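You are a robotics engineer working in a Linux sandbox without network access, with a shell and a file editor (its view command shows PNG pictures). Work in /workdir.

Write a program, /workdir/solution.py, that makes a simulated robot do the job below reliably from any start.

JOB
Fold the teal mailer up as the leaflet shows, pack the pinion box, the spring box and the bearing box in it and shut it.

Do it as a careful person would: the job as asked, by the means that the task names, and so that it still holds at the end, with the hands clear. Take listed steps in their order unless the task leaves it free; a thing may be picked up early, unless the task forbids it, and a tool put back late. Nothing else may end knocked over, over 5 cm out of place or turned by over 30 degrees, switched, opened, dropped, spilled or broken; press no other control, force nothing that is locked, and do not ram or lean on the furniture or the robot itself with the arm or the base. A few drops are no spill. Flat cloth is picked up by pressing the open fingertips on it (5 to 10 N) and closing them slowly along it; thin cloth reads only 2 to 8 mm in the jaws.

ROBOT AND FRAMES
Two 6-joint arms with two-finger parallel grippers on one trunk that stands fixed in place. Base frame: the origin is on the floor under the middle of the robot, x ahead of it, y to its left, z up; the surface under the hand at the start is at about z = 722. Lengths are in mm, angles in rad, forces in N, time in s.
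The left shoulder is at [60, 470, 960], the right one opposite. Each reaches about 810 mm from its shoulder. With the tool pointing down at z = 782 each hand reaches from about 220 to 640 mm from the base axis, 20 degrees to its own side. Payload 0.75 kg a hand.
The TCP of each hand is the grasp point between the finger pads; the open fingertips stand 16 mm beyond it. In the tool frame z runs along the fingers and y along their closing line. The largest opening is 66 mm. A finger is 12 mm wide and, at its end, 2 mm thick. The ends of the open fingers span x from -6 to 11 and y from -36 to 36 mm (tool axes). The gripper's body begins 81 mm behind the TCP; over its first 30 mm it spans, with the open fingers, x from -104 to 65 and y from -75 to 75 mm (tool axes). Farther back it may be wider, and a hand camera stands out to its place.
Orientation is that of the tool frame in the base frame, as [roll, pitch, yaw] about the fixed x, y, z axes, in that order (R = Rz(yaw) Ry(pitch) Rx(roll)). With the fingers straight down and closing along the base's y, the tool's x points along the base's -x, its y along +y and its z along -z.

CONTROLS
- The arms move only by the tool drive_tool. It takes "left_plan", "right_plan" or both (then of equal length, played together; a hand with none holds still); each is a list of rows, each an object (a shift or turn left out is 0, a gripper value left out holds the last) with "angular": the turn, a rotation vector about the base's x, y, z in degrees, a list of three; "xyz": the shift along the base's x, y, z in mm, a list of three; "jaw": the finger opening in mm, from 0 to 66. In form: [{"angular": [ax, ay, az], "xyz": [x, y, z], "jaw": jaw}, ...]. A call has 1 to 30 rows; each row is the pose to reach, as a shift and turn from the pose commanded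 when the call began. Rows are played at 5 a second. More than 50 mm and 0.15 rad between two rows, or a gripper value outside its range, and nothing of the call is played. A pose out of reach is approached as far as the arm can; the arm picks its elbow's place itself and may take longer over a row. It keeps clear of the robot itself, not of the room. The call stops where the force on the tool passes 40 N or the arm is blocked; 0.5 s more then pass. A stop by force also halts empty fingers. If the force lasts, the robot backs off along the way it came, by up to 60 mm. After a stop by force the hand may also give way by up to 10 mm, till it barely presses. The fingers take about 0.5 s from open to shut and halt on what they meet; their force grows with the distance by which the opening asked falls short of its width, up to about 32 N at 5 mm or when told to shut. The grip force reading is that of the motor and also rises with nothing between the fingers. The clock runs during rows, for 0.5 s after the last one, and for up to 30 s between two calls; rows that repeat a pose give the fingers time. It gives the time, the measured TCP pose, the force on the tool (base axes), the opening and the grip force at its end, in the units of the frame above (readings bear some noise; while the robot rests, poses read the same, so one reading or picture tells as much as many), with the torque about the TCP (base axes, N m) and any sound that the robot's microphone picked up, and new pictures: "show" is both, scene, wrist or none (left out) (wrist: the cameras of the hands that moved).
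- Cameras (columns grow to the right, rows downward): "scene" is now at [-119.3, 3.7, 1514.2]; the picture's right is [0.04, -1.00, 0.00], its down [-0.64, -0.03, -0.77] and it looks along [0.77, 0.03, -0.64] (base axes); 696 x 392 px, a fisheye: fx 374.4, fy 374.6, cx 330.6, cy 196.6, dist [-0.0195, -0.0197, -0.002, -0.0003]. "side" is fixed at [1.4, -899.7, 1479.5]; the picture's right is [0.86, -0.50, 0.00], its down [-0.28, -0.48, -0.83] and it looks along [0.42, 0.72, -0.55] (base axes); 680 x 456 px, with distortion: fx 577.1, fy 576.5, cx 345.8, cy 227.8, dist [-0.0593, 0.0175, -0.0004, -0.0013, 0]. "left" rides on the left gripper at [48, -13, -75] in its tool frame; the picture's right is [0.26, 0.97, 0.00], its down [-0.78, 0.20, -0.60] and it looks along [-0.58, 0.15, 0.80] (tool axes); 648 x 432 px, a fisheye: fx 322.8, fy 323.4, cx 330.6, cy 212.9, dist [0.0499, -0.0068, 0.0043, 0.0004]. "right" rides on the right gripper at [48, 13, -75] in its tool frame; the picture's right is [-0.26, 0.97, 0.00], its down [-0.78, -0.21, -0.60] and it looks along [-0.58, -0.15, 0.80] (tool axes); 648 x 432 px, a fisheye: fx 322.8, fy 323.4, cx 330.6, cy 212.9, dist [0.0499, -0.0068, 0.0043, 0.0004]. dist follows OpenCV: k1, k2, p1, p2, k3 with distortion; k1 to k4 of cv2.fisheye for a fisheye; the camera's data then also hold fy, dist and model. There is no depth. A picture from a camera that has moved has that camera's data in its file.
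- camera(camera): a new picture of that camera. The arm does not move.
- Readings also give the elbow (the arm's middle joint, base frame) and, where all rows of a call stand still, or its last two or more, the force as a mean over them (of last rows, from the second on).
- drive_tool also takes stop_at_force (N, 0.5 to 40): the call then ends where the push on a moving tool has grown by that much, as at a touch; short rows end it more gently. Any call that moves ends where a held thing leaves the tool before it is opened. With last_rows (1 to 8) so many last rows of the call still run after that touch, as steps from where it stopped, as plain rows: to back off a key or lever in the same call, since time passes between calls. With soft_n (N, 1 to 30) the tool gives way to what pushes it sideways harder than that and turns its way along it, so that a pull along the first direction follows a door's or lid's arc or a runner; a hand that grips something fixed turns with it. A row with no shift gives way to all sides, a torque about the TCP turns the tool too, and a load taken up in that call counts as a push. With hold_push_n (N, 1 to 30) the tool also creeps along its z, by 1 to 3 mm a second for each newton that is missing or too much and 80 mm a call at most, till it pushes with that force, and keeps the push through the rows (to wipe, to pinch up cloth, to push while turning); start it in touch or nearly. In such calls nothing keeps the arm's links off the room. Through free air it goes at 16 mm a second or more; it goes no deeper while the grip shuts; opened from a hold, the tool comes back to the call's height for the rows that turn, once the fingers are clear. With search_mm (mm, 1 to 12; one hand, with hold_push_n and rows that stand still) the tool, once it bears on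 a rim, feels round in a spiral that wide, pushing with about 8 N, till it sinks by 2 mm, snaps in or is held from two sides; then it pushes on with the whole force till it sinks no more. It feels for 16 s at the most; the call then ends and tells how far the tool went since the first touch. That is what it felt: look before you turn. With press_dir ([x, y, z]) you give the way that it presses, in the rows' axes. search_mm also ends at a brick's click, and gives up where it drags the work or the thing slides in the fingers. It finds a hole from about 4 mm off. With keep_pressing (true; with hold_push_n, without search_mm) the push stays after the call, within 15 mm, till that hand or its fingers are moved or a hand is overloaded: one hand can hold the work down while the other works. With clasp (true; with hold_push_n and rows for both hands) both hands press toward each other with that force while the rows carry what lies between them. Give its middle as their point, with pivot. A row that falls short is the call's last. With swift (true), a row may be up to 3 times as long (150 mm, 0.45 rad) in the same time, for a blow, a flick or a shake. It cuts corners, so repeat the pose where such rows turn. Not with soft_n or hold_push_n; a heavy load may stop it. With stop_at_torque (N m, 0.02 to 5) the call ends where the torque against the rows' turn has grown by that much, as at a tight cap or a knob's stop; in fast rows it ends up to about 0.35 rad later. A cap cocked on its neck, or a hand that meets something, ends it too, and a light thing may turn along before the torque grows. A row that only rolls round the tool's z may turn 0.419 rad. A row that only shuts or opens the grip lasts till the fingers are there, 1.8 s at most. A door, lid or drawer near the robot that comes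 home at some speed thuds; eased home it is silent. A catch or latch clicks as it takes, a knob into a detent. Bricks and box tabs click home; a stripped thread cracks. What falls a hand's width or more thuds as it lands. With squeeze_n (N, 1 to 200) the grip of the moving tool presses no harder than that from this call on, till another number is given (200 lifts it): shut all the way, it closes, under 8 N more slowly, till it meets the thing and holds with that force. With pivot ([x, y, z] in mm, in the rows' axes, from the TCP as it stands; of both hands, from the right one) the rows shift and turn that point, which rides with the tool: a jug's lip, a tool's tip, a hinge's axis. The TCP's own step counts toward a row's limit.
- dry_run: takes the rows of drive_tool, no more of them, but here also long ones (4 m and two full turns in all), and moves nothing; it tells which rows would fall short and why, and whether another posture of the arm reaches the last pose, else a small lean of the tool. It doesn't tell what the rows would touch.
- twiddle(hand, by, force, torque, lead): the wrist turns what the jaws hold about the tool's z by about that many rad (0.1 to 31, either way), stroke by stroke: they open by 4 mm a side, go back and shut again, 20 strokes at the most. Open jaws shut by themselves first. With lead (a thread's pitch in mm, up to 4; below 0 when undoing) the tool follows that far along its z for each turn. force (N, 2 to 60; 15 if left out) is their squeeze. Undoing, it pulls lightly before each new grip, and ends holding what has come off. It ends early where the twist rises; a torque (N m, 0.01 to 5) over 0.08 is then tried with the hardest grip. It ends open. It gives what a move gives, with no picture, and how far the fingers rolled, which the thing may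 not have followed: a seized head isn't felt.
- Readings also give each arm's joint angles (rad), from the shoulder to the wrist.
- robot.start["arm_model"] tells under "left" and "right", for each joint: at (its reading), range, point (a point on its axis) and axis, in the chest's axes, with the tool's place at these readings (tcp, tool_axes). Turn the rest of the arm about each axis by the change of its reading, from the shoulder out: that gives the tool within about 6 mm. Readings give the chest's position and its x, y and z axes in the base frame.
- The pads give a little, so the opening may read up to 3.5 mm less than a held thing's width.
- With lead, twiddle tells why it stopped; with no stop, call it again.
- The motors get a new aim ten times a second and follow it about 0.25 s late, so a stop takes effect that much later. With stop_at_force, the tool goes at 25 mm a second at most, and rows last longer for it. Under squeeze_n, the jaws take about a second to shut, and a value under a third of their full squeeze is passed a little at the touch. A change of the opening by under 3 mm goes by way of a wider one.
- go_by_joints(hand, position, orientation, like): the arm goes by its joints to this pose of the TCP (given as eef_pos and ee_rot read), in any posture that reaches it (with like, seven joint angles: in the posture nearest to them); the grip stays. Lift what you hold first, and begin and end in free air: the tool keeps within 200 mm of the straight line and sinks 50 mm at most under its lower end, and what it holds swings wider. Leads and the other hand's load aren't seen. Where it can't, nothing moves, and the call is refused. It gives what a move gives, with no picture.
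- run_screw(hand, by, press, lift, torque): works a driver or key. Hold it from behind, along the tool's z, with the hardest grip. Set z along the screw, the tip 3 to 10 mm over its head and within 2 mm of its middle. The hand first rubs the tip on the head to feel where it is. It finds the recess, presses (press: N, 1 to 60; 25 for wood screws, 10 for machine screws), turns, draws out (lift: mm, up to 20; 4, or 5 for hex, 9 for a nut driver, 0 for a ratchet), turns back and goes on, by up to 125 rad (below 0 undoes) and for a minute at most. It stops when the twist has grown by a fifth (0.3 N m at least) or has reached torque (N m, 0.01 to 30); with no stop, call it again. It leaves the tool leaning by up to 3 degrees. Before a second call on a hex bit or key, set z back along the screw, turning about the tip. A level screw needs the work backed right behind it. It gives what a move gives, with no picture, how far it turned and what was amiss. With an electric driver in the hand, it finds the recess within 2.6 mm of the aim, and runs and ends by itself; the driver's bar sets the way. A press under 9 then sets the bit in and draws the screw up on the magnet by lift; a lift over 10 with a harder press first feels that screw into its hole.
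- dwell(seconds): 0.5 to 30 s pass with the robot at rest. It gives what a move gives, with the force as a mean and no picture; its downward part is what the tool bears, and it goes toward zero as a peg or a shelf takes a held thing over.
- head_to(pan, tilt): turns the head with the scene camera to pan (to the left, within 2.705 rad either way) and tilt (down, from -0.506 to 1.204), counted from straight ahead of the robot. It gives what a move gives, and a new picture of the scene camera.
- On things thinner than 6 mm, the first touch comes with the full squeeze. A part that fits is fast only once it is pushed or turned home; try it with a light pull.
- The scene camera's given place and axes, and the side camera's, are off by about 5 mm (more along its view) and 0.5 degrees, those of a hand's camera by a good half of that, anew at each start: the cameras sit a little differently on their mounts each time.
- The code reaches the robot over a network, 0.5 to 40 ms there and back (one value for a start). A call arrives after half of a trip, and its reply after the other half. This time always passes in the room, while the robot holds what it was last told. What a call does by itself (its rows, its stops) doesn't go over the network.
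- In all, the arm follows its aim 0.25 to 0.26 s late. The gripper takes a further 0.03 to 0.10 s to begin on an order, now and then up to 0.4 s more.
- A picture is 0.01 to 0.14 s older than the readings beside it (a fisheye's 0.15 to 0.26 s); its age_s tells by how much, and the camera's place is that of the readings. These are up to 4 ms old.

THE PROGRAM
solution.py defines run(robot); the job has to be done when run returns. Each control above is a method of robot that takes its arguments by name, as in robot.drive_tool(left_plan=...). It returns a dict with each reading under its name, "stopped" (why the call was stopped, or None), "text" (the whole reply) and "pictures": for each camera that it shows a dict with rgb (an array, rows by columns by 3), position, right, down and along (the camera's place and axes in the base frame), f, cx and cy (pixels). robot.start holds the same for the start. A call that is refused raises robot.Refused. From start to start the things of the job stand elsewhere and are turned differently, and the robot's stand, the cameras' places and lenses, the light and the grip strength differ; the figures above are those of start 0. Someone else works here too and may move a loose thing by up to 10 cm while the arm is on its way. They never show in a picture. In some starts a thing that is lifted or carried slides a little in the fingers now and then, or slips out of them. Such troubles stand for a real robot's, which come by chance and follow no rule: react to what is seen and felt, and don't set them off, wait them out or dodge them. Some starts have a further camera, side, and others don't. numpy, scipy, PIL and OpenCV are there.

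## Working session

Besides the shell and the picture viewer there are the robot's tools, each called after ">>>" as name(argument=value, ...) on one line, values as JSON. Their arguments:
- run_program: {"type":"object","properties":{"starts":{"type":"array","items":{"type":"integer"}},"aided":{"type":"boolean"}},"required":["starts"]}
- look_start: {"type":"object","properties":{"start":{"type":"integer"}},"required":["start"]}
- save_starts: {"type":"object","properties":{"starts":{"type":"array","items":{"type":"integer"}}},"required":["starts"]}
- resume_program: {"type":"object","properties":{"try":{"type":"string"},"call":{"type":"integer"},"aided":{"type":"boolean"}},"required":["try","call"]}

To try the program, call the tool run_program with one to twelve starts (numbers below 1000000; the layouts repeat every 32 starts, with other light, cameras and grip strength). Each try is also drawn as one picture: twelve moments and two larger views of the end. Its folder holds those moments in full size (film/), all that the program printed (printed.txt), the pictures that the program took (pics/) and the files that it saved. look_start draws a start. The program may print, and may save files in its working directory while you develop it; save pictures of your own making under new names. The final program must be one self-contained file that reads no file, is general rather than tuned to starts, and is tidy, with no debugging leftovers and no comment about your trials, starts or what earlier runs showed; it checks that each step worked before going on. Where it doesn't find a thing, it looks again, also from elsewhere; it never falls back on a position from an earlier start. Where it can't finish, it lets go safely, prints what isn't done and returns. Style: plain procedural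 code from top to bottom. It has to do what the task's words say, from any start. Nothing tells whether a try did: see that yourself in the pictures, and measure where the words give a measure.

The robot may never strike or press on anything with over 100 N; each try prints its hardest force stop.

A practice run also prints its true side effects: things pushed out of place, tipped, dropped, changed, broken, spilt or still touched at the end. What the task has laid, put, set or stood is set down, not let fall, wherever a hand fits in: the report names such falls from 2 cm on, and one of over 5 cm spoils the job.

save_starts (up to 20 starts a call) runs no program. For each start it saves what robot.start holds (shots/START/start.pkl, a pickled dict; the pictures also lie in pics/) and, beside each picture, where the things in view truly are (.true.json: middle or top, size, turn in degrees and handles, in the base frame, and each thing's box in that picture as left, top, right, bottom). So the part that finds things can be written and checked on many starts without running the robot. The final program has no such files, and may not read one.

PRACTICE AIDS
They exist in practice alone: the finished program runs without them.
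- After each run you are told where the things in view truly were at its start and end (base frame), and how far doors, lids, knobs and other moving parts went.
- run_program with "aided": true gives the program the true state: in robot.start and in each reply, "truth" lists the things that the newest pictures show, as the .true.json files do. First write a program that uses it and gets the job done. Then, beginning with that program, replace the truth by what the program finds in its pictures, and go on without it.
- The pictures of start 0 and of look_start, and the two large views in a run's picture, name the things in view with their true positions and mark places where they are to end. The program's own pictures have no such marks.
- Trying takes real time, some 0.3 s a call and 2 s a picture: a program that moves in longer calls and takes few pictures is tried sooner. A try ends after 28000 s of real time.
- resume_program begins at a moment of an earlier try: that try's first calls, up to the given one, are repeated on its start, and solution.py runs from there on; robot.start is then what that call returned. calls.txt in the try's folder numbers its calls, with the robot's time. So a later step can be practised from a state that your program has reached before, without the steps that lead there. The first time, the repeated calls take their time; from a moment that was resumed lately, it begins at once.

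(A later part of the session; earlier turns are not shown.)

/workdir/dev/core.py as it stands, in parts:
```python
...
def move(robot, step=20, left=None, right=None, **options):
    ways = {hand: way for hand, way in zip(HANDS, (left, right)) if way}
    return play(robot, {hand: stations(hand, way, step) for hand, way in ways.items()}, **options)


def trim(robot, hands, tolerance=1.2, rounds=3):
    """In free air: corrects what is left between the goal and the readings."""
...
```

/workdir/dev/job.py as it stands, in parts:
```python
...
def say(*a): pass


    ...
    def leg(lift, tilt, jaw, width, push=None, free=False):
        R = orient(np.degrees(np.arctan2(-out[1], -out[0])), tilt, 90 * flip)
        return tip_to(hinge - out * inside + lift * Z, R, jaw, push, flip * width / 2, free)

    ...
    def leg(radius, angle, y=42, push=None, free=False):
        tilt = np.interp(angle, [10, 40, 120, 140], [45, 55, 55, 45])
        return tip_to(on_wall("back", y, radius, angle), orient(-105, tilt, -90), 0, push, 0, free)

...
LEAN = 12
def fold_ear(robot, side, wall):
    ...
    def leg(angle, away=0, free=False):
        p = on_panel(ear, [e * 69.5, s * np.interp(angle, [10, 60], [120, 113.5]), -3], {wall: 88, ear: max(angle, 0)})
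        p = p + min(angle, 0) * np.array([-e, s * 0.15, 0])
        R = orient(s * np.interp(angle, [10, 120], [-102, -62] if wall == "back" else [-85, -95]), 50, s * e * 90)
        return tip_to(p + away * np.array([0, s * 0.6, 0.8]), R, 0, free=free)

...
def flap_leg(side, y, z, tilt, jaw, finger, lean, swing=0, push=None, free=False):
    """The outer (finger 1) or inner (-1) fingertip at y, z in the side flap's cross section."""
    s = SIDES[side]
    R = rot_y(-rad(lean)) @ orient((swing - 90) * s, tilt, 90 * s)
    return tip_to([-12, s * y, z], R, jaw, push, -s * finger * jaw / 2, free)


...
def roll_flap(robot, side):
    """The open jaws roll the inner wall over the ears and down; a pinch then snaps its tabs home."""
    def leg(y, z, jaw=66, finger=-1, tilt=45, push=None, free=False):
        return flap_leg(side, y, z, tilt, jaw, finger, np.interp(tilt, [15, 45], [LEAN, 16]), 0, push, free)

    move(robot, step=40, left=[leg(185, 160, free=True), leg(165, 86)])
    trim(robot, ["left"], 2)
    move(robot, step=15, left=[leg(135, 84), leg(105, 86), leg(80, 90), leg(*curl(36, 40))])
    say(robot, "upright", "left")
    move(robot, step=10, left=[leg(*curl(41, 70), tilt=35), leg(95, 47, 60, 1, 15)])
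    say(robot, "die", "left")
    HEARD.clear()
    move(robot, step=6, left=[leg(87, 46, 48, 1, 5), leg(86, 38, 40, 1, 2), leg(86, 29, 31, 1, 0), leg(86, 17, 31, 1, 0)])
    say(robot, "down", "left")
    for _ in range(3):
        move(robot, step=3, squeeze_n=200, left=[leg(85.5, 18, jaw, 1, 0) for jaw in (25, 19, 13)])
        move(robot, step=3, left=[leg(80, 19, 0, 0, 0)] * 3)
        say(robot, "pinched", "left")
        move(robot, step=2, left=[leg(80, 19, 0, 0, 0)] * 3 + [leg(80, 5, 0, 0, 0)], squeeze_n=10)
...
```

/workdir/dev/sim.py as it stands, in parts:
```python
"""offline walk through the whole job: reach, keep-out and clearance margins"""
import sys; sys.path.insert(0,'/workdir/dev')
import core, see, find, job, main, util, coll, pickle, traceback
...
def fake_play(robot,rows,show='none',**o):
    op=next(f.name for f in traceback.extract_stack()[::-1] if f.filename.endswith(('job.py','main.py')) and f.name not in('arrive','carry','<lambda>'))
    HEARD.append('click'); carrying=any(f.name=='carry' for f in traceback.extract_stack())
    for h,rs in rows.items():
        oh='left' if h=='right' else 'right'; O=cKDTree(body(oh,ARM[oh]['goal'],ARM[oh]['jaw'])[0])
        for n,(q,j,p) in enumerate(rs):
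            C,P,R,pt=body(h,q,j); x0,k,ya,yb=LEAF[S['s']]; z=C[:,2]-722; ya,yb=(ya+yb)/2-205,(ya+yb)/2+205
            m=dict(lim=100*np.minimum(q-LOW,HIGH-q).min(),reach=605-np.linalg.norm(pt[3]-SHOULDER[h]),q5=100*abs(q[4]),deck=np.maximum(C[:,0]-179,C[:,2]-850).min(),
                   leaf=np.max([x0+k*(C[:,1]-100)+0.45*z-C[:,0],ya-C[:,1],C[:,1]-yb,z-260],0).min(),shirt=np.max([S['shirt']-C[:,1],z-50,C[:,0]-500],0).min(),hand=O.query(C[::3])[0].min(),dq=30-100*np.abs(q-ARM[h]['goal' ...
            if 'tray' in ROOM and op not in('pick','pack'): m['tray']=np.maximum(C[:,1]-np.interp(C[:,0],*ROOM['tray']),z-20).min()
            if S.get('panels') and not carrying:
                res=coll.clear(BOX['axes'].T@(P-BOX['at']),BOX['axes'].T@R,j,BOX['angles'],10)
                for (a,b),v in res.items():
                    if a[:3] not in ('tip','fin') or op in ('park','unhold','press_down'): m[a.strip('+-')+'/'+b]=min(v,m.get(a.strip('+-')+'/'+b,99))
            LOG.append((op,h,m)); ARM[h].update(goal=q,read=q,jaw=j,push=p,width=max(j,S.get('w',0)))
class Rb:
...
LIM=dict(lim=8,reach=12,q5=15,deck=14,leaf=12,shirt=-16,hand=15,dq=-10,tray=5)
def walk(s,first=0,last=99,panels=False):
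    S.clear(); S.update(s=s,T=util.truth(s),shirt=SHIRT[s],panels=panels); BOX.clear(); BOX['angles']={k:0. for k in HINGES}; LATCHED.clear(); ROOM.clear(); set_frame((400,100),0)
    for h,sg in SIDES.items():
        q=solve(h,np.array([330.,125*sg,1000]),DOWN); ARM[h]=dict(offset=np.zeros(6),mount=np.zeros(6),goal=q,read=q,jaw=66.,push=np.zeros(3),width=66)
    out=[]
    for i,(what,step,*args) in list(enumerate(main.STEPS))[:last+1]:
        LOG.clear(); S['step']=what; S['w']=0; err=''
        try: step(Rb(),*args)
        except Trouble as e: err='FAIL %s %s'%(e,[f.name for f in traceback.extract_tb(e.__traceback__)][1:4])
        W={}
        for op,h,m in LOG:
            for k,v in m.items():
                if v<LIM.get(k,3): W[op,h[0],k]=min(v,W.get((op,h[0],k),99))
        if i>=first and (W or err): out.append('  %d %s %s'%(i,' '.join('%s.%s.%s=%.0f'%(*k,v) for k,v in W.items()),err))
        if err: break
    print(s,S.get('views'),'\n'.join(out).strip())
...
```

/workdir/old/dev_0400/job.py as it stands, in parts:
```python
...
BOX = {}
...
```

```bash
cd /workdir; sed -i 's/push=np.zeros(3),width=66)/push=np.zeros(3),width=66,force=np.zeros(3))/' dev/sim.py; python3 dev/sim.py "[27,24]" 0 15 p
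```

```text
27 [7, 5] 2 press_down.r.tip/base=-1 press_down.r.tip/right outer=-1 press_down.r.fin/right outer=3 
  4 clamp_lift.l.body/tuck=-32 clamp_lift.l.rail/lid=-9 clamp_lift.l.body/lid=-14 clamp_lift.l.rail/back=-1 press_down.r.tip/base=-1 
  5 press_down.r.d405/right wing=-1 press_down.r.cam/right front ear=-1 press_down.r.tip/base=-1 fold_ear.l.cam/left wing=-2 fold_ear.l.d405/left wing=-10 
  6 raise_flap.l.shirt=-23 roll_flap.l.dq=-552 roll_flap.l.rail/left inner=-18 unhold.r.d405/right wing=-0 
  8 press_down.r.cam/left wing=2 press_down.r.fin/left outer=1 press_down.r.tip/left top=3 press_down.r.fin/left top=1 press_down.r.tip/left inner=3 press_down.r.fin/left inner=1 clamp_lift.l.cam/right wing=-1 clamp_lift.l.cam/lid=2 fold_ear.l.d405/right wing=-8 
  9 raise_flap.l.shirt=-23 roll_flap.l.rail/right inner=-18 unhold.r.cam/left wing=3 
  12 turn_round.l.deck=14 
  13 press_down.l.cam/left wing=2 press_down.l.fin/left outer=1 press_down.l.tip/left top=3 press_down.l.fin/left top=1 press_down.l.tip/left inner=3 press_down.l.fin/left inner=1 unhold.l.cam/left wing=3 
  14 press_down.r.tip/right outer=-1 press_down.r.tip/right top=-1 
  15 shut_lid.l.rail/tuck=-23 shut_lid.l.cam/tuck=-20
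Trying again: the left hand cannot reach [374. 274. 791.]
Trying again: the left hand cannot reach [374. 274. 791.]
Trying again: the left hand cannot reach [374. 274. 791.]
24 [7, 5] 2 press_down.r.tip/base=-1 press_down.r.tip/right outer=-1 press_down.r.fin/right outer=3 
  4 clamp_lift.l.body/tuck=-32 clamp_lift.l.rail/lid=-9 clamp_lift.l.body/lid=-14 clamp_lift.l.rail/back=-1 press_down.r.lim=7 press_down.r.tip/base=-1 press_down.r.tip/right outer=1 
  5 press_down.r.tip/base=-1 fold_ear.l.cam/left wing=-2 fold_ear.l.d405/left wing=-10 
  6 raise_flap.l.shirt=-18 FAIL the side wall does not latch ['side_wall', 'insist']
```

```bash
cd /workdir; python3 - <<'E'
s=open('dev/sim.py').read()
s=s.replace("            LOG.append((op,h,m));","""            if S.get('show') and eval(S['show']): print(op,h[0],n,np.round(BOX['axes'].T@(P+R@TIP-BOX['at'])).astype(int),np.round(q,2),{k:round(v) for k,v in m.items() if v<LIM.get(k,3)})
            LOG.append((op,h,m));""")
s=s.replace("panels=panels);","panels=panels,show=os.environ.get('SHOW'));").replace("import sys;","import os, sys;")
open('dev/sim.py','w').write(s)
E
SHOW="op=='fold_ear' and min([v for k,v in m.items() if '/' in k]+[9])<3 or op=='roll_flap' and j>50 and n%3==0" python3 dev/sim.py "[27]" 9 6 p | head -50
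```

```text
fold_ear l 2 [29 55 20] [0.51 0.64 2.19 2.37 0.62 1.86] {'cam/left wing': 1}
fold_ear l 3 [31 52 20] [0.51 0.64 2.17 2.37 0.61 1.87] {'cam/left wing': -2}
fold_ear l 4 [31 52 20] [0.51 0.64 2.17 2.37 0.61 1.87] {'cam/left wing': -2}
fold_ear l 0 [-23  63  21] [ 0.38  0.67  2.08  1.53  0.82 -1.05] {'d405/left wing': 1}
fold_ear l 1 [-25  59  20] [ 0.39  0.67  2.08  1.54  0.81 -1.05] {'d405/left wing': -3}
fold_ear l 2 [-29  55  20] [ 0.4   0.67  2.09  1.56  0.81 -1.05] {'d405/left wing': -8}
fold_ear l 3 [-31  52  20] [ 0.41  0.66  2.09  1.57  0.81 -1.06] {'d405/left wing': -10}
fold_ear l 4 [-31  52  20] [ 0.41  0.66  2.09  1.57  0.81 -1.06] {'d405/left wing': -10}
fold_ear l 0 [-23  61  20] [ 0.38  0.67  2.08  1.53  0.82 -1.05] {'d405/left wing': 0}
roll_flap l 0 [-45 177 239] [ 0.53 -0.02  1.88  0.05  1.29 -0.64] {}
roll_flap l 3 [-53 172 217] [ 0.46 -0.    1.94  0.21  1.23 -0.29] {}
roll_flap l 6 [-57 167 200] [0.39 0.02 2.01 0.36 1.18 0.06] {}
roll_flap l 9 [-56 164 187] [0.32 0.04 2.07 0.52 1.12 0.41] {}
roll_flap l 12 [-50 163 177] [0.25 0.06 2.14 0.67 1.06 0.76] {}
roll_flap l 15 [-40 167 167] [0.17 0.09 2.2  0.83 1.   1.11] {}
roll_flap l 18 [-27 177 157] [0.1  0.11 2.26 0.98 0.94 1.46] {}
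roll_flap l 21 [-14 194 146] [0.03 0.13 2.33 1.14 0.88 1.81] {}
roll_flap l 24 [ -6 198 101] [0.02 0.27 2.38 1.39 0.79 1.87] {}
roll_flap l 0 [ -6 178  63] [0.09 0.41 2.37 1.59 0.75 1.69] {}
roll_flap l 3 [ -6 148  62] [0.2  0.42 2.36 1.68 0.71 1.7 ] {}
roll_flap l 6 [ -6 116  66] [0.3  0.42 2.32 1.75 0.67 1.73] {}
roll_flap l 9 [-6 81 74] [0.41 0.41 2.28 1.79 0.61 1.81] {}
roll_flap l 0 [-6 73 69] [0.48 0.4  2.25 1.73 0.5  1.94] {}
roll_flap l 3 [-10  66  58] [0.63 0.38 2.15 0.93 0.27 2.87] {'dq': -14}
roll_flap l 0 [-13  65  52] [ 0.74  0.41  2.03  0.02  0.41 -2.43] {}
27 [7, 5] 
```

```bash
cd /workdir; python3 - <<'E'
def sub(f,a,b,n=1):
    s=open('dev/'+f).read(); assert s.count(a)>=1,(f,a); assert n==0 or s.count(a)==n,(f,a,s.count(a)); open('dev/'+f,'w').write(s.replace(a,b))
a=open('dev/job.py').read(); i=a.index('    def leg(y, z, jaw=66, finger=-1, tilt=45'); j=a.index('    say(robot, "die"')
new='''    def leg(y, z, jaw=66, finger=-1, tilt=12, push=None, free=False):
        return flap_leg(side, y, z, tilt, jaw, finger, LEAN, np.interp(y + 30 * (finger < 0), [110, 200], [0, 25]), push, free)

    move(robot, step=40, left=[leg(175, 160, 50, tilt=8, free=True), leg(165, 86, 50, tilt=8)])
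    trim(robot, ["left"], 2)
    move(robot, step=15, left=[leg(135, 84, 50, tilt=8), leg(105, 86, tilt=8), leg(80, 88), leg(62, 85)])
    say(robot, "upright", "left")
    move(robot, step=8, left=[leg(54, 74), leg(50, 63), leg(98, 48, 60, 1)])
'''
open('dev/job.py','w').write(a[:i]+new+a[j:])
sub('job.py','[-102, -62] if wall == "back" else [-85, -95]','[-102, -58] if wall == "back" else [-85, -86]')
E
python3 dev/sim.py "[27,24]" 5 9 p;  python3 dev/sim.py "[20,29,30,9,19,13,0,14]" 0 15
```

```text
27 [7, 5] 5 press_down.r.d405/right wing=-1 press_down.r.cam/right front ear=-1 press_down.r.tip/base=-1 fold_ear.l.cam/left wing=1 
  6 raise_flap.l.shirt=-23 roll_flap.l.rail/left inner=-18 unhold.r.d405/right wing=-0 
  8 press_down.r.cam/left wing=2 press_down.r.fin/left outer=1 press_down.r.tip/left top=3 press_down.r.fin/left top=1 press_down.r.tip/left inner=3 press_down.r.fin/left inner=1 clamp_lift.l.cam/right wing=-1 clamp_lift.l.cam/lid=2 
  9 raise_flap.l.shirt=-23 roll_flap.l.rail/right inner=-18 unhold.r.cam/left wing=3
24 [7, 5] 5 press_down.r.tip/base=-1 fold_ear.l.cam/left wing=1 
  6 raise_flap.l.shirt=-18 roll_flap.l.lim=3 roll_flap.l.rail/left inner=-18 
  8 press_down.r.cam/left wing=2 press_down.r.fin/left outer=1 press_down.r.tip/left top=3 press_down.r.fin/left top=1 press_down.r.tip/left inner=3 press_down.r.fin/left inner=1 clamp_lift.l.cam/right wing=-1 clamp_lift.l.cam/lid=2 
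  9 roll_flap.l.rail/right inner=-18 unhold.r.cam/left wing=3
20 [7, 5] 12 turn_round.l.deck=14
29 [7, 5] 6 roll_flap.l.lim=8 
  11 pick.r.lim=7 
  12 turn_round.l.deck=14
30 [7, 5] 12 turn_round.l.deck=14
9 [7, 5] 6 raise_flap.l.shirt=-17 
  9 raise_flap.l.shirt=-23 
  12 turn_round.l.deck=14
19 [7, 5] 6 raise_flap.l.shirt=-23 
  9 raise_flap.l.shirt=-25 
  12 turn_round.l.deck=14
13 [7, 5] 2 press_down.r.tray=3 
  11 lay_in.r.lim=6 
  12 turn_round.l.deck=14
0 [7, 5] 12 turn_round.l.deck=14
14 [7, 5] 9 raise_flap.l.shirt=-23 
  12 turn_round.l.deck=14
```

```bash
cd /workdir; sed -i 's/def leg(y, z, jaw=66, finger=-1, tilt=12, push/def leg(y, z, jaw=66, finger=-1, tilt=10, push/' dev/job.py; cat solution.py
```

```text
import sys; sys.path.insert(0,'/workdir/dev')
import drv
def run(robot):
    drv.drive(robot, override=True)
```

>>> run_program(starts=[9,13,14,20,24,29], aided=true)

```text
start 9: the program ran to its end; ended at 1000 s after 572 calls; force stops 0; side effects: none; picture: runs/064_start9/film.png
truly, at the start (base frame, mm): teal mailer middle [321.0, 96.0, 723.0], turned -102.0 degrees; pinion box middle [385.0, -187.0, 734.0], turned -72.0 degrees; teal mailer inside top [325.0, 95.0, 725.0], turned -102.0 degrees; spring box middle [461.0, -163.0, 734.0], turned -72.0 degrees; bearing box middle [535.0, -139.0, 734.0], turned -72.0 degrees; teal mailer back wall middle [401.0, 79.0, 723.0], turned to -0.0 degrees (shut 90.0, open 0.0); teal mailer front wall middle [241.0, 113.0, 723.0], turned to 0.0 degrees (shut 90.0, open 0.0); teal mailer left outer wall middle [345.0, 208.0, 723.0], turned to -0.0 degrees (shut 90.0, open 0.0); teal mailer left back ear middle [421.0, 180.0, 723.0], turned to 0.0 degrees (shut 90.0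, open 0.0); teal mailer right outer wall middle [297.0, -15.0, 723.0], turned to -0.0 degrees (shut 90.0, open 0.0); teal mailer right back ear middle [378.0, -21.0, 723.0], turned to 0.0 degrees (shut 90.0, open 0.0); teal mailer right inner wall middle [283.0, -81.0, 723.0], turned to -0.0 degrees (shut 90.0, open 0.0); teal mailer left front ear middle [263.0, 213.0, 723.0], turned to -0.0 degrees (shut 90.0, open 0.0); teal mailer left wall top middle [352.0, 241.0, 723.0], turned to -0.0 degrees (shut 90.0, open 0.0); teal mailer right front ear middle [221.0, 13.0, 723.0], turned to -0.0 degrees (shut 90.0, open 0.0); teal mailer lid middle [480.0, 62.0, 723.0], turned to -0.0 degrees (shut 90.0, open 0.0)
truly, at the end (base frame, mm): teal mailer middle [391.0, 102.0, 724.0], turned -90.0 degrees; spring box middle [388.0, 105.0, 749.0], turned 180.0 degrees; bearing box middle [394.0, 109.0, 765.0], turned -180.0 degrees; teal mailer left wall top middle [390.0, 182.0, 784.0], turned to 92.6 degrees (shut 90.0, open 0.0); teal mailer left front ear middle [359.0, 182.0, 754.0], turned to 89.5 degrees (shut 90.0, open 0.0); teal mailer left outer wall middle [390.0, 185.0, 754.0], turned to 89.6 degrees (shut 90.0, open 0.0); teal mailer left lid wing middle [392.0, 171.0, 760.0], turned to 95.6 degrees (shut 90.0, open 0.0); teal mailer left inner wall middle [390.0, 178.0, 755.0], turned to 86.7 degrees (shut 90.0, open 0.0); green club t-shirt middle [367.0, -394.0, 748.0], its own corners (two of the hem, then the upper outer ends) [[473.0, -445.0, 724.0], [379.0, -350.0, 724.0], [376.0, -381.0, 728.0], [411.0, -483.0, 723.0]], the middle of its top edge [301.0, -378.0, 726.0], 22% lying open; teal mailer lid middle [391.0, 102.0, 782.0], turned to 91.2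 degrees (shut 90.0, open 0.0); orange club t-shirt middle [365.0, 458.0, 745.0], its own corners (two of the hem, then the upper outer ends) [[256.0, 515.0, 724.0], [350.0, 420.0, 724.0], [355.0, 448.0, 726.0], [319.0, 552.0, 723.0]], the middle of its top edge [430.0, 447.0, 726.0], 23% lying open; order tray middle [461.0, -161.0, 728.0], turned -72.0 degrees; teal mailer front wall middle [337.0, 101.0, 754.0], turned to 85.1 degrees (shut 90.0, open 0.0); teal mailer tuck flap middle [342.0, 101.0, 753.0], turned to 88.2 degrees (shut 90.0, open 0.0); teal mailer back wall middle [441.0, 102.0, 754.0], turned to 91.3 degrees (shut 90.0, open 0.0); teal mailer right wall top middle [391.0, 21.0, 784.0], turned to 94.9 degrees (shut 90.0, open 0.0)
truly, parts that move: teal mailer back wall turns from 90 (shut) to 0 (open) degrees: -0 at the start, -0.1 to 156.6 on the way, 91.3 at the end; teal mailer front wall turns from 90 (shut) to 0 (open) degrees: 0 at the start, -0.8 to 160.9 on the way, 85.1 at the end; teal mailer left outer wall turns from 90 (shut) to 0 (open) degrees: -0 at the start, -1 to 91 on the way, 89.6 at the end; teal mailer left back ear turns from 90 (shut) to 0 (open) degrees: 0 at the start, -59 to 146.8 on the way, 89.5 at the end; teal mailer right outer wall turns from 90 (shut) to 0 (open) degrees: -0 at the start, -1.1 to 90.4 on the way, 89.6 at the end; teal mailer right back ear turns from 90 (shut) to 0 (open) degrees: 0 at the start, -63.4 to 149.5 on the way, 90 at the end; teal mailer right inner wall turns from 90 (shut) to 0 (open) degrees: -0 at the start, -0.7 to 110.4 on the way, 84.4 at the end; teal mailer left front ear turns from 90 (shut) to 0 (open) degrees: -0 at the start, -77 to 154.9 on the way, 89.5 at the end
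MARK m15 call 572 t=1000
real 1760 s, cpu 26 s

start 13: the program ran to its end; ended at 182 s after 123 calls; force stops 0; side effects: tee orange was pushed out of place; picture: runs/064_start13/film.png
truly, at the start (base frame, mm): teal mailer middle [394.0, 65.0, 723.0], turned -19.0 degrees; pinion box middle [266.0, -108.0, 734.0], turned -94.0 degrees; teal mailer inside top [395.0, 69.0, 725.0], turned -19.0 degrees; spring box middle [346.0, -114.0, 734.0], turned -94.0 degrees; bearing box middle [424.0, -120.0, 734.0], turned -94.0 degrees; order tray middle [346.0, -114.0, 728.0], turned -94.0 degrees; teal mailer left outer wall middle [287.0, 103.0, 723.0], turned to -0.0 degrees (shut 90.0, open 0.0); teal mailer left back ear middle [324.0, 175.0, 723.0], turned to 0.0 degrees (shut 90.0, open 0.0); green club t-shirt middle [367.0, -294.0, 748.0], its own corners (two of the hem, then the upper outer ends) [[473.0, -345.0, 724.0], [379.0, -250.0, 724.0], [376.0, -281.0, 728.0], [411.0, -383.0, 723.0]], the middle of its top edge [301.0, -278.0, 726.0], 22% lying open; teal mailer left wall top middle [255.0, 114.0, 723.0], turned to -0.0 degrees (shut 90.0, open 0.0); teal mailer back wall middle [421.0, 142.0, 723.0], turned to -0.0 degrees (shut 90.0, open 0.0); teal mailer front wall middle [367.0, -12.0, 723.0], turned to 0.0 degrees (shut 90.0, open 0.0); teal mailer left front ear middle [271.0, 23.0, 723.0], turned to -0.0 degrees (shut 90.0, open 0.0); teal mailer left inner wall middle [224.0, 125.0, 723.0], turned to -0.0 degrees (shut 90.0, open 0.0); teal mailer right front ear middle [464.0, -45.0, 723.0], turned to -0.0 degrees (shut 90.0, open 0.0); teal mailer left lid wing middle [359.0, 249.0, 723.0], turned to 0.0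 degrees (shut 90.0, open 0.0)
truly, at the end (base frame, mm): teal mailer middle [350.0, 323.0, 730.0], turned 70.0 degrees; pinion box middle [266.0, -109.0, 734.0], turned -95.0 degrees; teal mailer inside top [346.0, 324.0, 731.0], turned 70.0 degrees; spring box middle [346.0, -117.0, 734.0], turned -95.0 degrees; bearing box middle [423.0, -124.0, 734.0], turned -95.0 degrees; green club t-shirt middle [367.0, -294.0, 748.0], its own corners (two of the hem, then the upper outer ends) [[473.0, -345.0, 724.0], [379.0, -250.0, 724.0], [376.0, -281.0, 728.0], [411.0, -383.0, 723.0]], the middle of its top edge [301.0, -278.0, 726.0], 22% lying open; teal mailer left outer wall middle [311.0, 216.0, 732.0], turned to 7.4 degrees (shut 90.0, open 0.0); teal mailer back wall middle [273.0, 351.0, 730.0], turned to -7.7 degrees (shut 90.0, open 0.0); teal mailer front wall middle [427.0, 295.0, 726.0], turned to 1.3 degrees (shut 90.0, open 0.0); teal mailer left back ear middle [239.0, 256.0, 737.0], turned to 21.8 degrees (shut 90.0, open 0.0); teal mailer left wall top middle [300.0, 184.0, 736.0], turned to 1.2 degrees (shut 90.0, open 0.0); teal mailer left front ear middle [390.0, 199.0, 725.0], turned to 1.4 degrees (shut 90.0, open 0.0); teal mailer left inner wall middle [289.0, 154.0, 741.0], turned to 1.3 degrees (shut 90.0, open 0.0); teal mailer right outer wall middle [389.0, 430.0, 731.0], turned to -0.9 degrees (shut 90.0, open 0.0); teal mailer right back ear middle [310.0, 447.0, 732.0], turned to 0.7 degrees (shut 90.0, open 0.0); teal mailer right front ear middle [461.0, 392.0, 728.0], turned to 1.3 degrees (shut 90.0, open 0.0)
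truly, parts that move: teal mailer left outer wall turns from 90 (shut) to 0 (open) degrees: -0 at the start, -1.7 to 43.8 on the way, 7.4 at the end; teal mailer left back ear turns from 90 (shut) to 0 (open) degrees: 0 at the start, 0 to 44.9 on the way, 21.8 at the end; teal mailer left wall top turns from 90 (shut) to 0 (open) degrees: -0 at the start, -0 to 2.1 on the way, 1.2 at the end; teal mailer back wall turns from 90 (shut) to 0 (open) degrees: -0 at the start, -31.1 to 0.1 on the way, -7.7 at the end; teal mailer front wall turns from 90 (shut) to 0 (open) degrees: 0 at the start, 0 to 1.3 on the way, 1.3 at the end; teal mailer left front ear turns from 90 (shut) to 0 (open) degrees: -0 at the start, -0 to 2.9 on the way, 1.4 at the end; teal mailer left inner wall turns from 90 (shut) to 0 (open) degrees: -0 at the start, -0 to 2.1 on the way, 1.3 at the end; teal mailer right front ear turns from 90 (shut) to 0 (open) degrees: -0 at the start, -0 to 1.3 on the way, 1.3 at the end
Trying again: left hand out of reach, approached as far as the arm can: row 4 (row 4: the arm would meet the r
Trying again: left hand out of reach, approached as far as the arm can: row 1 (row 1: the arm would meet the r
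Trying again: left hand out of reach, approached as far as the arm can: row 3 (row 3: the arm would meet the r
TROUBLE Trouble('the left inner panel springs back') at insist:61 < bend:65 < back_wall:74 < drive:80
MARK m1 call 78 t=117
real 347 s, cpu 10 s

start 14: the program ran to its end; ended at 234 s after 170 calls; force stops 0; side effects: none; picture: runs/064_start14/film.png
truly, at the start (base frame, mm): teal mailer middle [328.0, 118.0, 723.0], turned -74.0 degrees; pinion box middle [491.0, -178.0, 734.0], turned 92.0 degrees; teal mailer inside top [332.0, 119.0, 725.0], turned -74.0 degrees; spring box middle [411.0, -180.0, 734.0], turned 92.0 degrees; bearing box middle [333.0, -183.0, 734.0], turned 92.0 degrees; order tray middle [411.0, -180.0, 728.0], turned 92.0 degrees; teal mailer right inner wall middle [379.0, -56.0, 723.0], turned to -0.0 degrees (shut 90.0, open 0.0); teal mailer right wall top middle [370.0, -24.0, 723.0], turned to -0.0 degrees (shut 90.0, open 0.0); teal mailer right outer wall middle [360.0, 8.0, 723.0], turned to -0.0 degrees (shut 90.0, open 0.0); teal mailer right front ear middle [279.0, -4.0, 723.0], turned to -0.0 degrees (shut 90.0, open 0.0); green club t-shirt middle [317.0, -394.0, 748.0], its own corners (two of the hem, then the upper outer ends) [[423.0, -445.0, 724.0], [329.0, -350.0, 724.0], [326.0, -381.0, 728.0], [361.0, -483.0, 723.0]], the middle of its top edge [251.0, -378.0, 726.0], 22% lying open; teal mailer back wall middle [407.0, 141.0, 723.0], turned to -0.0 degrees (shut 90.0, open 0.0); teal mailer right back ear middle [434.0, 42.0, 723.0], turned to 0.0 degrees (shut 90.0, open 0.0); teal mailer front wall middle [250.0, 95.0, 723.0], turned to 0.0 degrees (shut 90.0, open 0.0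); teal mailer left outer wall middle [296.0, 227.0, 723.0], turned to -0.0 degrees (shut 90.0, open 0.0); teal mailer left back ear middle [376.0, 239.0, 723.0], turned to 0.0 degrees (shut 90.0, open 0.0)
truly, at the end (base frame, mm): teal mailer middle [399.0, 88.0, 723.0], turned -89.0 degrees; pinion box middle [491.0, -178.0, 734.0], turned 92.0 degrees; teal mailer inside top [403.0, 88.0, 725.0], turned -89.0 degrees; spring box middle [411.0, -180.0, 734.0], turned 92.0 degrees; bearing box middle [333.0, -183.0, 734.0], turned 92.0 degrees; teal mailer left lid wing middle [448.0, 183.0, 834.0], turned to 0.1 degrees (shut 90.0, open 0.0); teal mailer tuck flap middle [454.0, 89.0, 911.0], turned to 1.5 degrees (shut 90.0, open 0.0); teal mailer left inner wall middle [395.0, 268.0, 732.0], turned to 14.7 degrees (shut 90.0, open 0.0); teal mailer lid middle [450.0, 89.0, 834.0], turned to -6.5 degrees (shut 90.0, open 0.0); teal mailer left wall top middle [396.0, 236.0, 724.0], turned to 1.1 degrees (shut 90.0, open 0.0); teal mailer left back ear middle [460.0, 187.0, 753.0], turned to -36.1 degrees (shut 90.0, open 0.0); green club t-shirt middle [317.0, -394.0, 748.0], its own corners (two of the hem, then the upper outer ends) [[423.0, -445.0, 724.0], [329.0, -350.0, 724.0], [326.0, -381.0, 728.0], [361.0, -483.0, 723.0]], the middle of its top edge [251.0, -378.0, 726.0], 22% lying open; teal mailer left outer wall middle [397.0, 202.0, 724.0], turned to 0.1 degrees (shut 90.0, open 0.0); teal mailer left front ear middle [316.0, 189.0, 724.0], turned to 0.4 degrees (shut 90.0, open 0.0); order tray middle [411.0, -180.0, 728.0], turned 92.0 degrees; orange club t-shirt middle [313.0, 463.0, 748.0], its own corners (two of the hem, then the upper outer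 ends) [[207.0, 515.0, 724.0], [301.0, 420.0, 724.0], [304.0, 451.0, 728.0], [269.0, 552.0, 723.0]], the middle of its top edge [379.0, 448.0, 726.0], 22% lying open
truly, parts that move: teal mailer right inner wall turns from 90 (shut) to 0 (open) degrees: -0 at the start, -0 to 0.1 on the way, 0.1 at the end; teal mailer right wall top turns from 90 (shut) to 0 (open) degrees: -0 at the start, -0 to 0.1 on the way, 0.1 at the end; teal mailer right outer wall turns from 90 (shut) to 0 (open) degrees: -0 at the start, -0 to 2.2 on the way, 0.7 at the end; teal mailer right front ear turns from 90 (shut) to 0 (open) degrees: -0 at the start, -0 to 2.1 on the way, 1.4 at the end; teal mailer back wall turns from 90 (shut) to 0 (open) degrees: -0 at the start, -0 to 160.3 on the way, 93 at the end; teal mailer right back ear turns from 90 (shut) to 0 (open) degrees: 0 at the start, -75 to 0.5 on the way, -38 at the end; teal mailer front wall turns from 90 (shut) to 0 (open) degrees: 0 at the start, 0 to 0.2 on the way, 0.2 at the end; teal mailer left outer wall turns from 90 (shut) to 0 (open) degrees: -0 at the start, -1.3 to 0.1 on the way, 0.1 at the end
TROUBLE Trouble('the mailer does not follow') at insist:61 < move_up:79 < drive:80
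MARK m2 call 130 t=191
real 327 s, cpu 11 s

start 20: the program ran to its end; ended at 549 s after 336 calls; force stops 0; side effects: mailer right roll is still touched; mailer right inner is still touched; mailer flap is still touched; mailer left roll is still touched; picture: runs/064_start20/film.png
truly, at the start (base frame, mm): teal mailer middle [353.0, 222.0, 723.0], turned -118.0 degrees; pinion box middle [430.0, -85.0, 734.0], turned -77.0 degrees; teal mailer inside top [356.0, 220.0, 725.0], turned -118.0 degrees; spring box middle [507.0, -66.0, 734.0], turned -77.0 degrees; bearing box middle [583.0, -48.0, 734.0], turned -77.0 degrees; teal mailer right inner wall middle [268.0, 62.0, 723.0], turned to -0.0 degrees (shut 90.0, open 0.0); teal mailer right back ear middle [376.0, 94.0, 723.0], turned to 0.0 degrees (shut 90.0, open 0.0); order tray middle [507.0, -66.0, 728.0], turned -77.0 degrees; teal mailer right wall top middle [283.0, 91.0, 723.0], turned to -0.0 degrees (shut 90.0, open 0.0); teal mailer right lid wing middle [452.0, 63.0, 723.0], turned to 0.0 degrees (shut 90.0, open 0.0); teal mailer right outer wall middle [299.0, 121.0, 723.0], turned to -0.0 degrees (shut 90.0, open 0.0); green club t-shirt middle [417.0, -294.0, 748.0], its own corners (two of the hem, then the upper outer ends) [[523.0, -345.0, 724.0], [429.0, -250.0, 724.0], [426.0, -281.0, 728.0], [461.0, -383.0, 723.0]], the middle of its top edge [351.0, -278.0, 726.0], 22% lying open; teal mailer front wall middle [281.0, 260.0, 723.0], turned to 0.0 degrees (shut 90.0, open 0.0); teal mailer left outer wall middle [406.0, 323.0, 723.0], turned to -0.0 degrees (shut 90.0, open 0.0); teal mailer left front ear middle [330.0, 350.0, 723.0], turned to -0.0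 degrees (shut 90.0, open 0.0); teal mailer back wall middle [425.0, 183.0, 723.0], turned to -0.0 degrees (shut 90.0, open 0.0)
truly, at the end (base frame, mm): teal mailer middle [389.0, 106.0, 724.0], turned 86.0 degrees; pinion box middle [431.0, -88.0, 734.0], turned -75.0 degrees; teal mailer inside top [385.0, 106.0, 725.0], turned 86.0 degrees; spring box middle [508.0, -69.0, 734.0], turned -76.0 degrees; bearing box middle [583.0, -49.0, 734.0], turned -75.0 degrees; teal mailer right inner wall middle [401.0, 279.0, 743.0], turned to 34.7 degrees (shut 90.0, open 0.0); teal mailer left wall top middle [384.0, 27.0, 784.0], turned to 94.1 degrees (shut 90.0, open 0.0); teal mailer right wall top middle [399.0, 253.0, 724.0], turned to 6.2 degrees (shut 90.0, open 0.0); teal mailer left front ear middle [412.0, 24.0, 752.0], turned to 89.8 degrees (shut 90.0, open 0.0); teal mailer left inner wall middle [384.0, 30.0, 754.0], turned to 85.2 degrees (shut 90.0, open 0.0); teal mailer left outer wall middle [384.0, 23.0, 754.0], turned to 90.3 degrees (shut 90.0, open 0.0); teal mailer right outer wall middle [397.0, 220.0, 723.0], turned to -0.3 degrees (shut 90.0, open 0.0); teal mailer right front ear middle [460.0, 199.0, 753.0], turned to -37.6 degrees (shut 90.0, open 0.0); teal mailer left lid wing middle [334.0, 15.0, 834.0], turned to -1.4 degrees (shut 90.0, open 0.0); teal mailer front wall middle [440.0, 102.0, 754.0], turned to 91.1 degrees (shut 90.0, open 0.0); teal mailer right back ear middle [332.0, 208.0, 753.0], turned to -34.7 degrees (shut 90.0, open 0.0)
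truly, parts that move: teal mailer right inner wall turns from 90 (shut) to 0 (open) degrees: -0 at the start, -0 to 34.7 on the way, 34.7 at the end; teal mailer right back ear turns from 90 (shut) to 0 (open) degrees: 0 at the start, -67.6 to 0.5 on the way, -34.7 at the end; teal mailer right wall top turns from 90 (shut) to 0 (open) degrees: -0 at the start, -0 to 6.2 on the way, 6.2 at the end; teal mailer right lid wing turns from 90 (shut) to 0 (open) degrees: 0 at the start, -22.4 to 0.6 on the way, -8.7 at the end; teal mailer right outer wall turns from 90 (shut) to 0 (open) degrees: -0 at the start, -0.5 to 1.3 on the way, -0.3 at the end; teal mailer front wall turns from 90 (shut) to 0 (open) degrees: 0 at the start, 0 to 160.7 on the way, 91.1 at the end; teal mailer left outer wall turns from 90 (shut) to 0 (open) degrees: -0 at the start, -1.4 to 90.4 on the way, 90.3 at the end; teal mailer left front ear turns from 90 (shut) to 0 (open) degrees: -0 at the start, -76.2 to 147.3 on the way, 89.8 at the end
TROUBLE Refused('66.1 is not a number from 0 to 66') at _answer:53 < call:67 < f:22 < play:185 < move:205 < cl
MARK m7 call 320 t=532
real 887 s, cpu 17 s

start 24: the program ran to its end; ended at 239 s after 173 calls; force stops 0; side effects: none; picture: runs/064_start24/film.png
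truly, at the start (base frame, mm): teal mailer middle [301.0, 229.0, 723.0], turned -104.0 degrees; pinion box middle [271.0, -81.0, 734.0], turned -85.0 degrees; teal mailer inside top [304.0, 228.0, 725.0], turned -104.0 degrees; spring box middle [351.0, -74.0, 734.0], turned -85.0 degrees; bearing box middle [428.0, -66.0, 734.0], turned -85.0 degrees; order tray middle [351.0, -74.0, 728.0], turned -85.0 degrees; teal mailer right inner wall middle [258.0, 54.0, 723.0], turned to -0.0 degrees (shut 90.0, open 0.0); teal mailer left back ear middle [403.0, 310.0, 723.0], turned to 0.0 degrees (shut 90.0, open 0.0); teal mailer left lid wing middle [481.0, 282.0, 723.0], turned to 0.0 degrees (shut 90.0, open 0.0); teal mailer right wall top middle [266.0, 86.0, 723.0], turned to -0.0 degrees (shut 90.0, open 0.0); teal mailer right back ear middle [355.0, 111.0, 723.0], turned to 0.0 degrees (shut 90.0, open 0.0); teal mailer right lid wing middle [436.0, 99.0, 723.0], turned to 0.0 degrees (shut 90.0, open 0.0); teal mailer right outer wall middle [274.0, 119.0, 723.0], turned to -0.0 degrees (shut 90.0, open 0.0); teal mailer left outer wall middle [328.0, 340.0, 723.0], turned to -0.0 degrees (shut 90.0, open 0.0); teal mailer left wall top middle [336.0, 373.0, 723.0], turned to -0.0 degrees (shut 90.0, open 0.0); teal mailer back wall middle [380.0, 210.0, 723.0], turned to -0.0 degrees (shut 90.0, open 0.0)
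truly, at the end (base frame, mm): teal mailer middle [406.0, 205.0, 723.0], turned -89.0 degrees; pinion box middle [271.0, -81.0, 734.0], turned -85.0 degrees; teal mailer inside top [410.0, 205.0, 725.0], turned -89.0 degrees; spring box middle [351.0, -74.0, 734.0], turned -85.0 degrees; bearing box middle [428.0, -66.0, 734.0], turned -85.0 degrees; teal mailer tuck flap middle [462.0, 206.0, 911.0], turned to 1.4 degrees (shut 90.0, open 0.0); teal mailer left lid wing middle [457.0, 300.0, 834.0], turned to 0.3 degrees (shut 90.0, open 0.0); teal mailer lid middle [458.0, 206.0, 834.0], turned to -5.3 degrees (shut 90.0, open 0.0); green club t-shirt middle [317.0, -294.0, 748.0], its own corners (two of the hem, then the upper outer ends) [[423.0, -345.0, 724.0], [329.0, -250.0, 724.0], [326.0, -281.0, 728.0], [361.0, -383.0, 723.0]], the middle of its top edge [251.0, -278.0, 726.0], 22% lying open; teal mailer right lid wing middle [463.0, 112.0, 834.0], turned to -9.1 degrees (shut 90.0, open 0.0); teal mailer left back ear middle [467.0, 304.0, 753.0], turned to -33.4 degrees (shut 90.0, open 0.0); teal mailer left front ear middle [324.0, 306.0, 724.0], turned to 0.0 degrees (shut 90.0, open 0.0); teal mailer back wall middle [456.0, 206.0, 754.0], turned to 91.7 degrees (shut 90.0, open 0.0); teal mailer left outer wall middle [404.0, 319.0, 724.0], turned to 0.0 degrees (shut 90.0, open 0.0); teal mailer left wall top middle [404.0, 353.0, 724.0], turned to 0.4 degrees (shut 90.0, open 0.0); teal mailer left inner wall middle [403.0, 385.0, 731.0], turned to 13.7 degrees (shut 90.0, open 0.0)
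truly, parts that move: teal mailer right inner wall turns from 90 (shut) to 0 (open) degrees: -0 at the start, -0 to 0.1 on the way, 0.1 at the end; teal mailer left back ear turns from 90 (shut) to 0 (open) degrees: 0 at the start, -65.3 to 14.5 on the way, -33.4 at the end; teal mailer left lid wing turns from 90 (shut) to 0 (open) degrees: 0 at the start, 0 to 0.4 on the way, 0.3 at the end; teal mailer right wall top turns from 90 (shut) to 0 (open) degrees: -0 at the start, -0 to 0.2 on the way, 0.2 at the end; teal mailer right back ear turns from 90 (shut) to 0 (open) degrees: 0 at the start, -70.1 to 0.6 on the way, -35.5 at the end; teal mailer right lid wing turns from 90 (shut) to 0 (open) degrees: 0 at the start, -23.3 to 0.3 on the way, -9.1 at the end; teal mailer right outer wall turns from 90 (shut) to 0 (open) degrees: -0 at the start, -0 to 1.5 on the way, 0.6 at the end; teal mailer left outer wall turns from 90 (shut) to 0 (open) degrees: -0 at the start, -1.4 to 0.2 on the way, 0 at the end
TROUBLE Trouble('the mailer does not follow') at insist:61 < move_up:79 < drive:80
MARK m2 call 133 t=197
real 345 s, cpu 11 s

start 29: the program ran to its end; ended at 235 s after 172 calls; force stops 0; side effects: none; picture: runs/064_start29/film.png
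truly, at the start (base frame, mm): teal mailer middle [344.0, 176.0, 723.0], turned -112.0 degrees; pinion box middle [396.0, -86.0, 734.0], turned -77.0 degrees; teal mailer inside top [348.0, 175.0, 725.0], turned -112.0 degrees; spring box middle [474.0, -68.0, 734.0], turned -77.0 degrees; bearing box middle [550.0, -50.0, 734.0], turned -77.0 degrees; teal mailer left wall top middle [399.0, 313.0, 723.0], turned to -0.0 degrees (shut 90.0, open 0.0); teal mailer left outer wall middle [387.0, 282.0, 723.0], turned to -0.0 degrees (shut 90.0, open 0.0); teal mailer left inner wall middle [411.0, 344.0, 723.0], turned to -0.0 degrees (shut 90.0, open 0.0); teal mailer left back ear middle [457.0, 241.0, 723.0], turned to 0.0 degrees (shut 90.0, open 0.0); teal mailer left front ear middle [307.0, 301.0, 723.0], turned to -0.0 degrees (shut 90.0, open 0.0); teal mailer right inner wall middle [277.0, 8.0, 723.0], turned to -0.0 degrees (shut 90.0, open 0.0); teal mailer back wall middle [421.0, 146.0, 723.0], turned to -0.0 degrees (shut 90.0, open 0.0); teal mailer left lid wing middle [530.0, 203.0, 723.0], turned to 0.0 degrees (shut 90.0, open 0.0); teal mailer front wall middle [268.0, 206.0, 723.0], turned to 0.0 degrees (shut 90.0, open 0.0); teal mailer right wall top middle [289.0, 39.0, 723.0], turned to -0.0 degrees (shut 90.0, open 0.0); teal mailer right outer wall middle [302.0, 70.0, 723.0], turned to -0.0 degrees (shut 90.0, open 0.0)
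truly, at the end (base frame, mm): teal mailer middle [401.0, 192.0, 724.0], turned -89.0 degrees; pinion box middle [396.0, -86.0, 734.0], turned -77.0 degrees; teal mailer inside top [405.0, 192.0, 725.0], turned -89.0 degrees; spring box middle [474.0, -68.0, 734.0], turned -77.0 degrees; bearing box middle [550.0, -50.0, 734.0], turned -77.0 degrees; teal mailer tuck flap middle [456.0, 193.0, 911.0], turned to 1.5 degrees (shut 90.0, open 0.0); teal mailer left lid wing middle [451.0, 287.0, 834.0], turned to 0.2 degrees (shut 90.0, open 0.0); teal mailer lid middle [453.0, 193.0, 834.0], turned to -5.6 degrees (shut 90.0, open 0.0); green club t-shirt middle [417.0, -293.0, 748.0], its own corners (two of the hem, then the upper outer ends) [[524.0, -345.0, 724.0], [429.0, -250.0, 724.0], [426.0, -281.0, 728.0], [461.0, -382.0, 723.0]], the middle of its top edge [351.0, -278.0, 726.0], 22% lying open; teal mailer left back ear middle [462.0, 292.0, 753.0], turned to -33.5 degrees (shut 90.0, open 0.0); teal mailer left front ear middle [318.0, 293.0, 724.0], turned to 0.0 degrees (shut 90.0, open 0.0); teal mailer right lid wing middle [458.0, 99.0, 834.0], turned to -8.2 degrees (shut 90.0, open 0.0); teal mailer left outer wall middle [399.0, 306.0, 724.0], turned to -0.0 degrees (shut 90.0, open 0.0); teal mailer back wall middle [451.0, 193.0, 754.0], turned to 92.4 degrees (shut 90.0, open 0.0); teal mailer left wall top middle [398.0, 340.0, 724.0], turned to 1.1 degrees (shut 90.0, open 0.0); teal mailer left inner wall middle [397.0, 372.0, 732.0], turned to 15.1 degrees (shut 90.0, open 0.0)
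truly, parts that move: teal mailer left wall top turns from 90 (shut) to 0 (open) degrees: -0 at the start, -0.1 to 1.1 on the way, 1.1 at the end; teal mailer left outer wall turns from 90 (shut) to 0 (open) degrees: -0 at the start, -1.7 to 0.1 on the way, -0 at the end; teal mailer left inner wall turns from 90 (shut) to 0 (open) degrees: -0 at the start, -0 to 40.2 on the way, 15.1 at the end; teal mailer left back ear turns from 90 (shut) to 0 (open) degrees: 0 at the start, -64.7 to 45.9 on the way, -33.5 at the end; teal mailer left front ear turns from 90 (shut) to 0 (open) degrees: -0 at the start, -0 to -0 on the way, 0 at the end; teal mailer right inner wall turns from 90 (shut) to 0 (open) degrees: -0 at the start, -0 to 0.1 on the way, 0.1 at the end; teal mailer back wall turns from 90 (shut) to 0 (open) degrees: -0 at the start, -0 to 158.7 on the way, 92.4 at the end; teal mailer left lid wing turns from 90 (shut) to 0 (open) degrees: 0 at the start, 0 to 0.2 on the way, 0.2 at the end
TROUBLE Trouble('the mailer does not follow') at insist:61 < move_up:79 < drive:80
MARK m2 call 132 t=193
real 332 s, cpu 11 s
```

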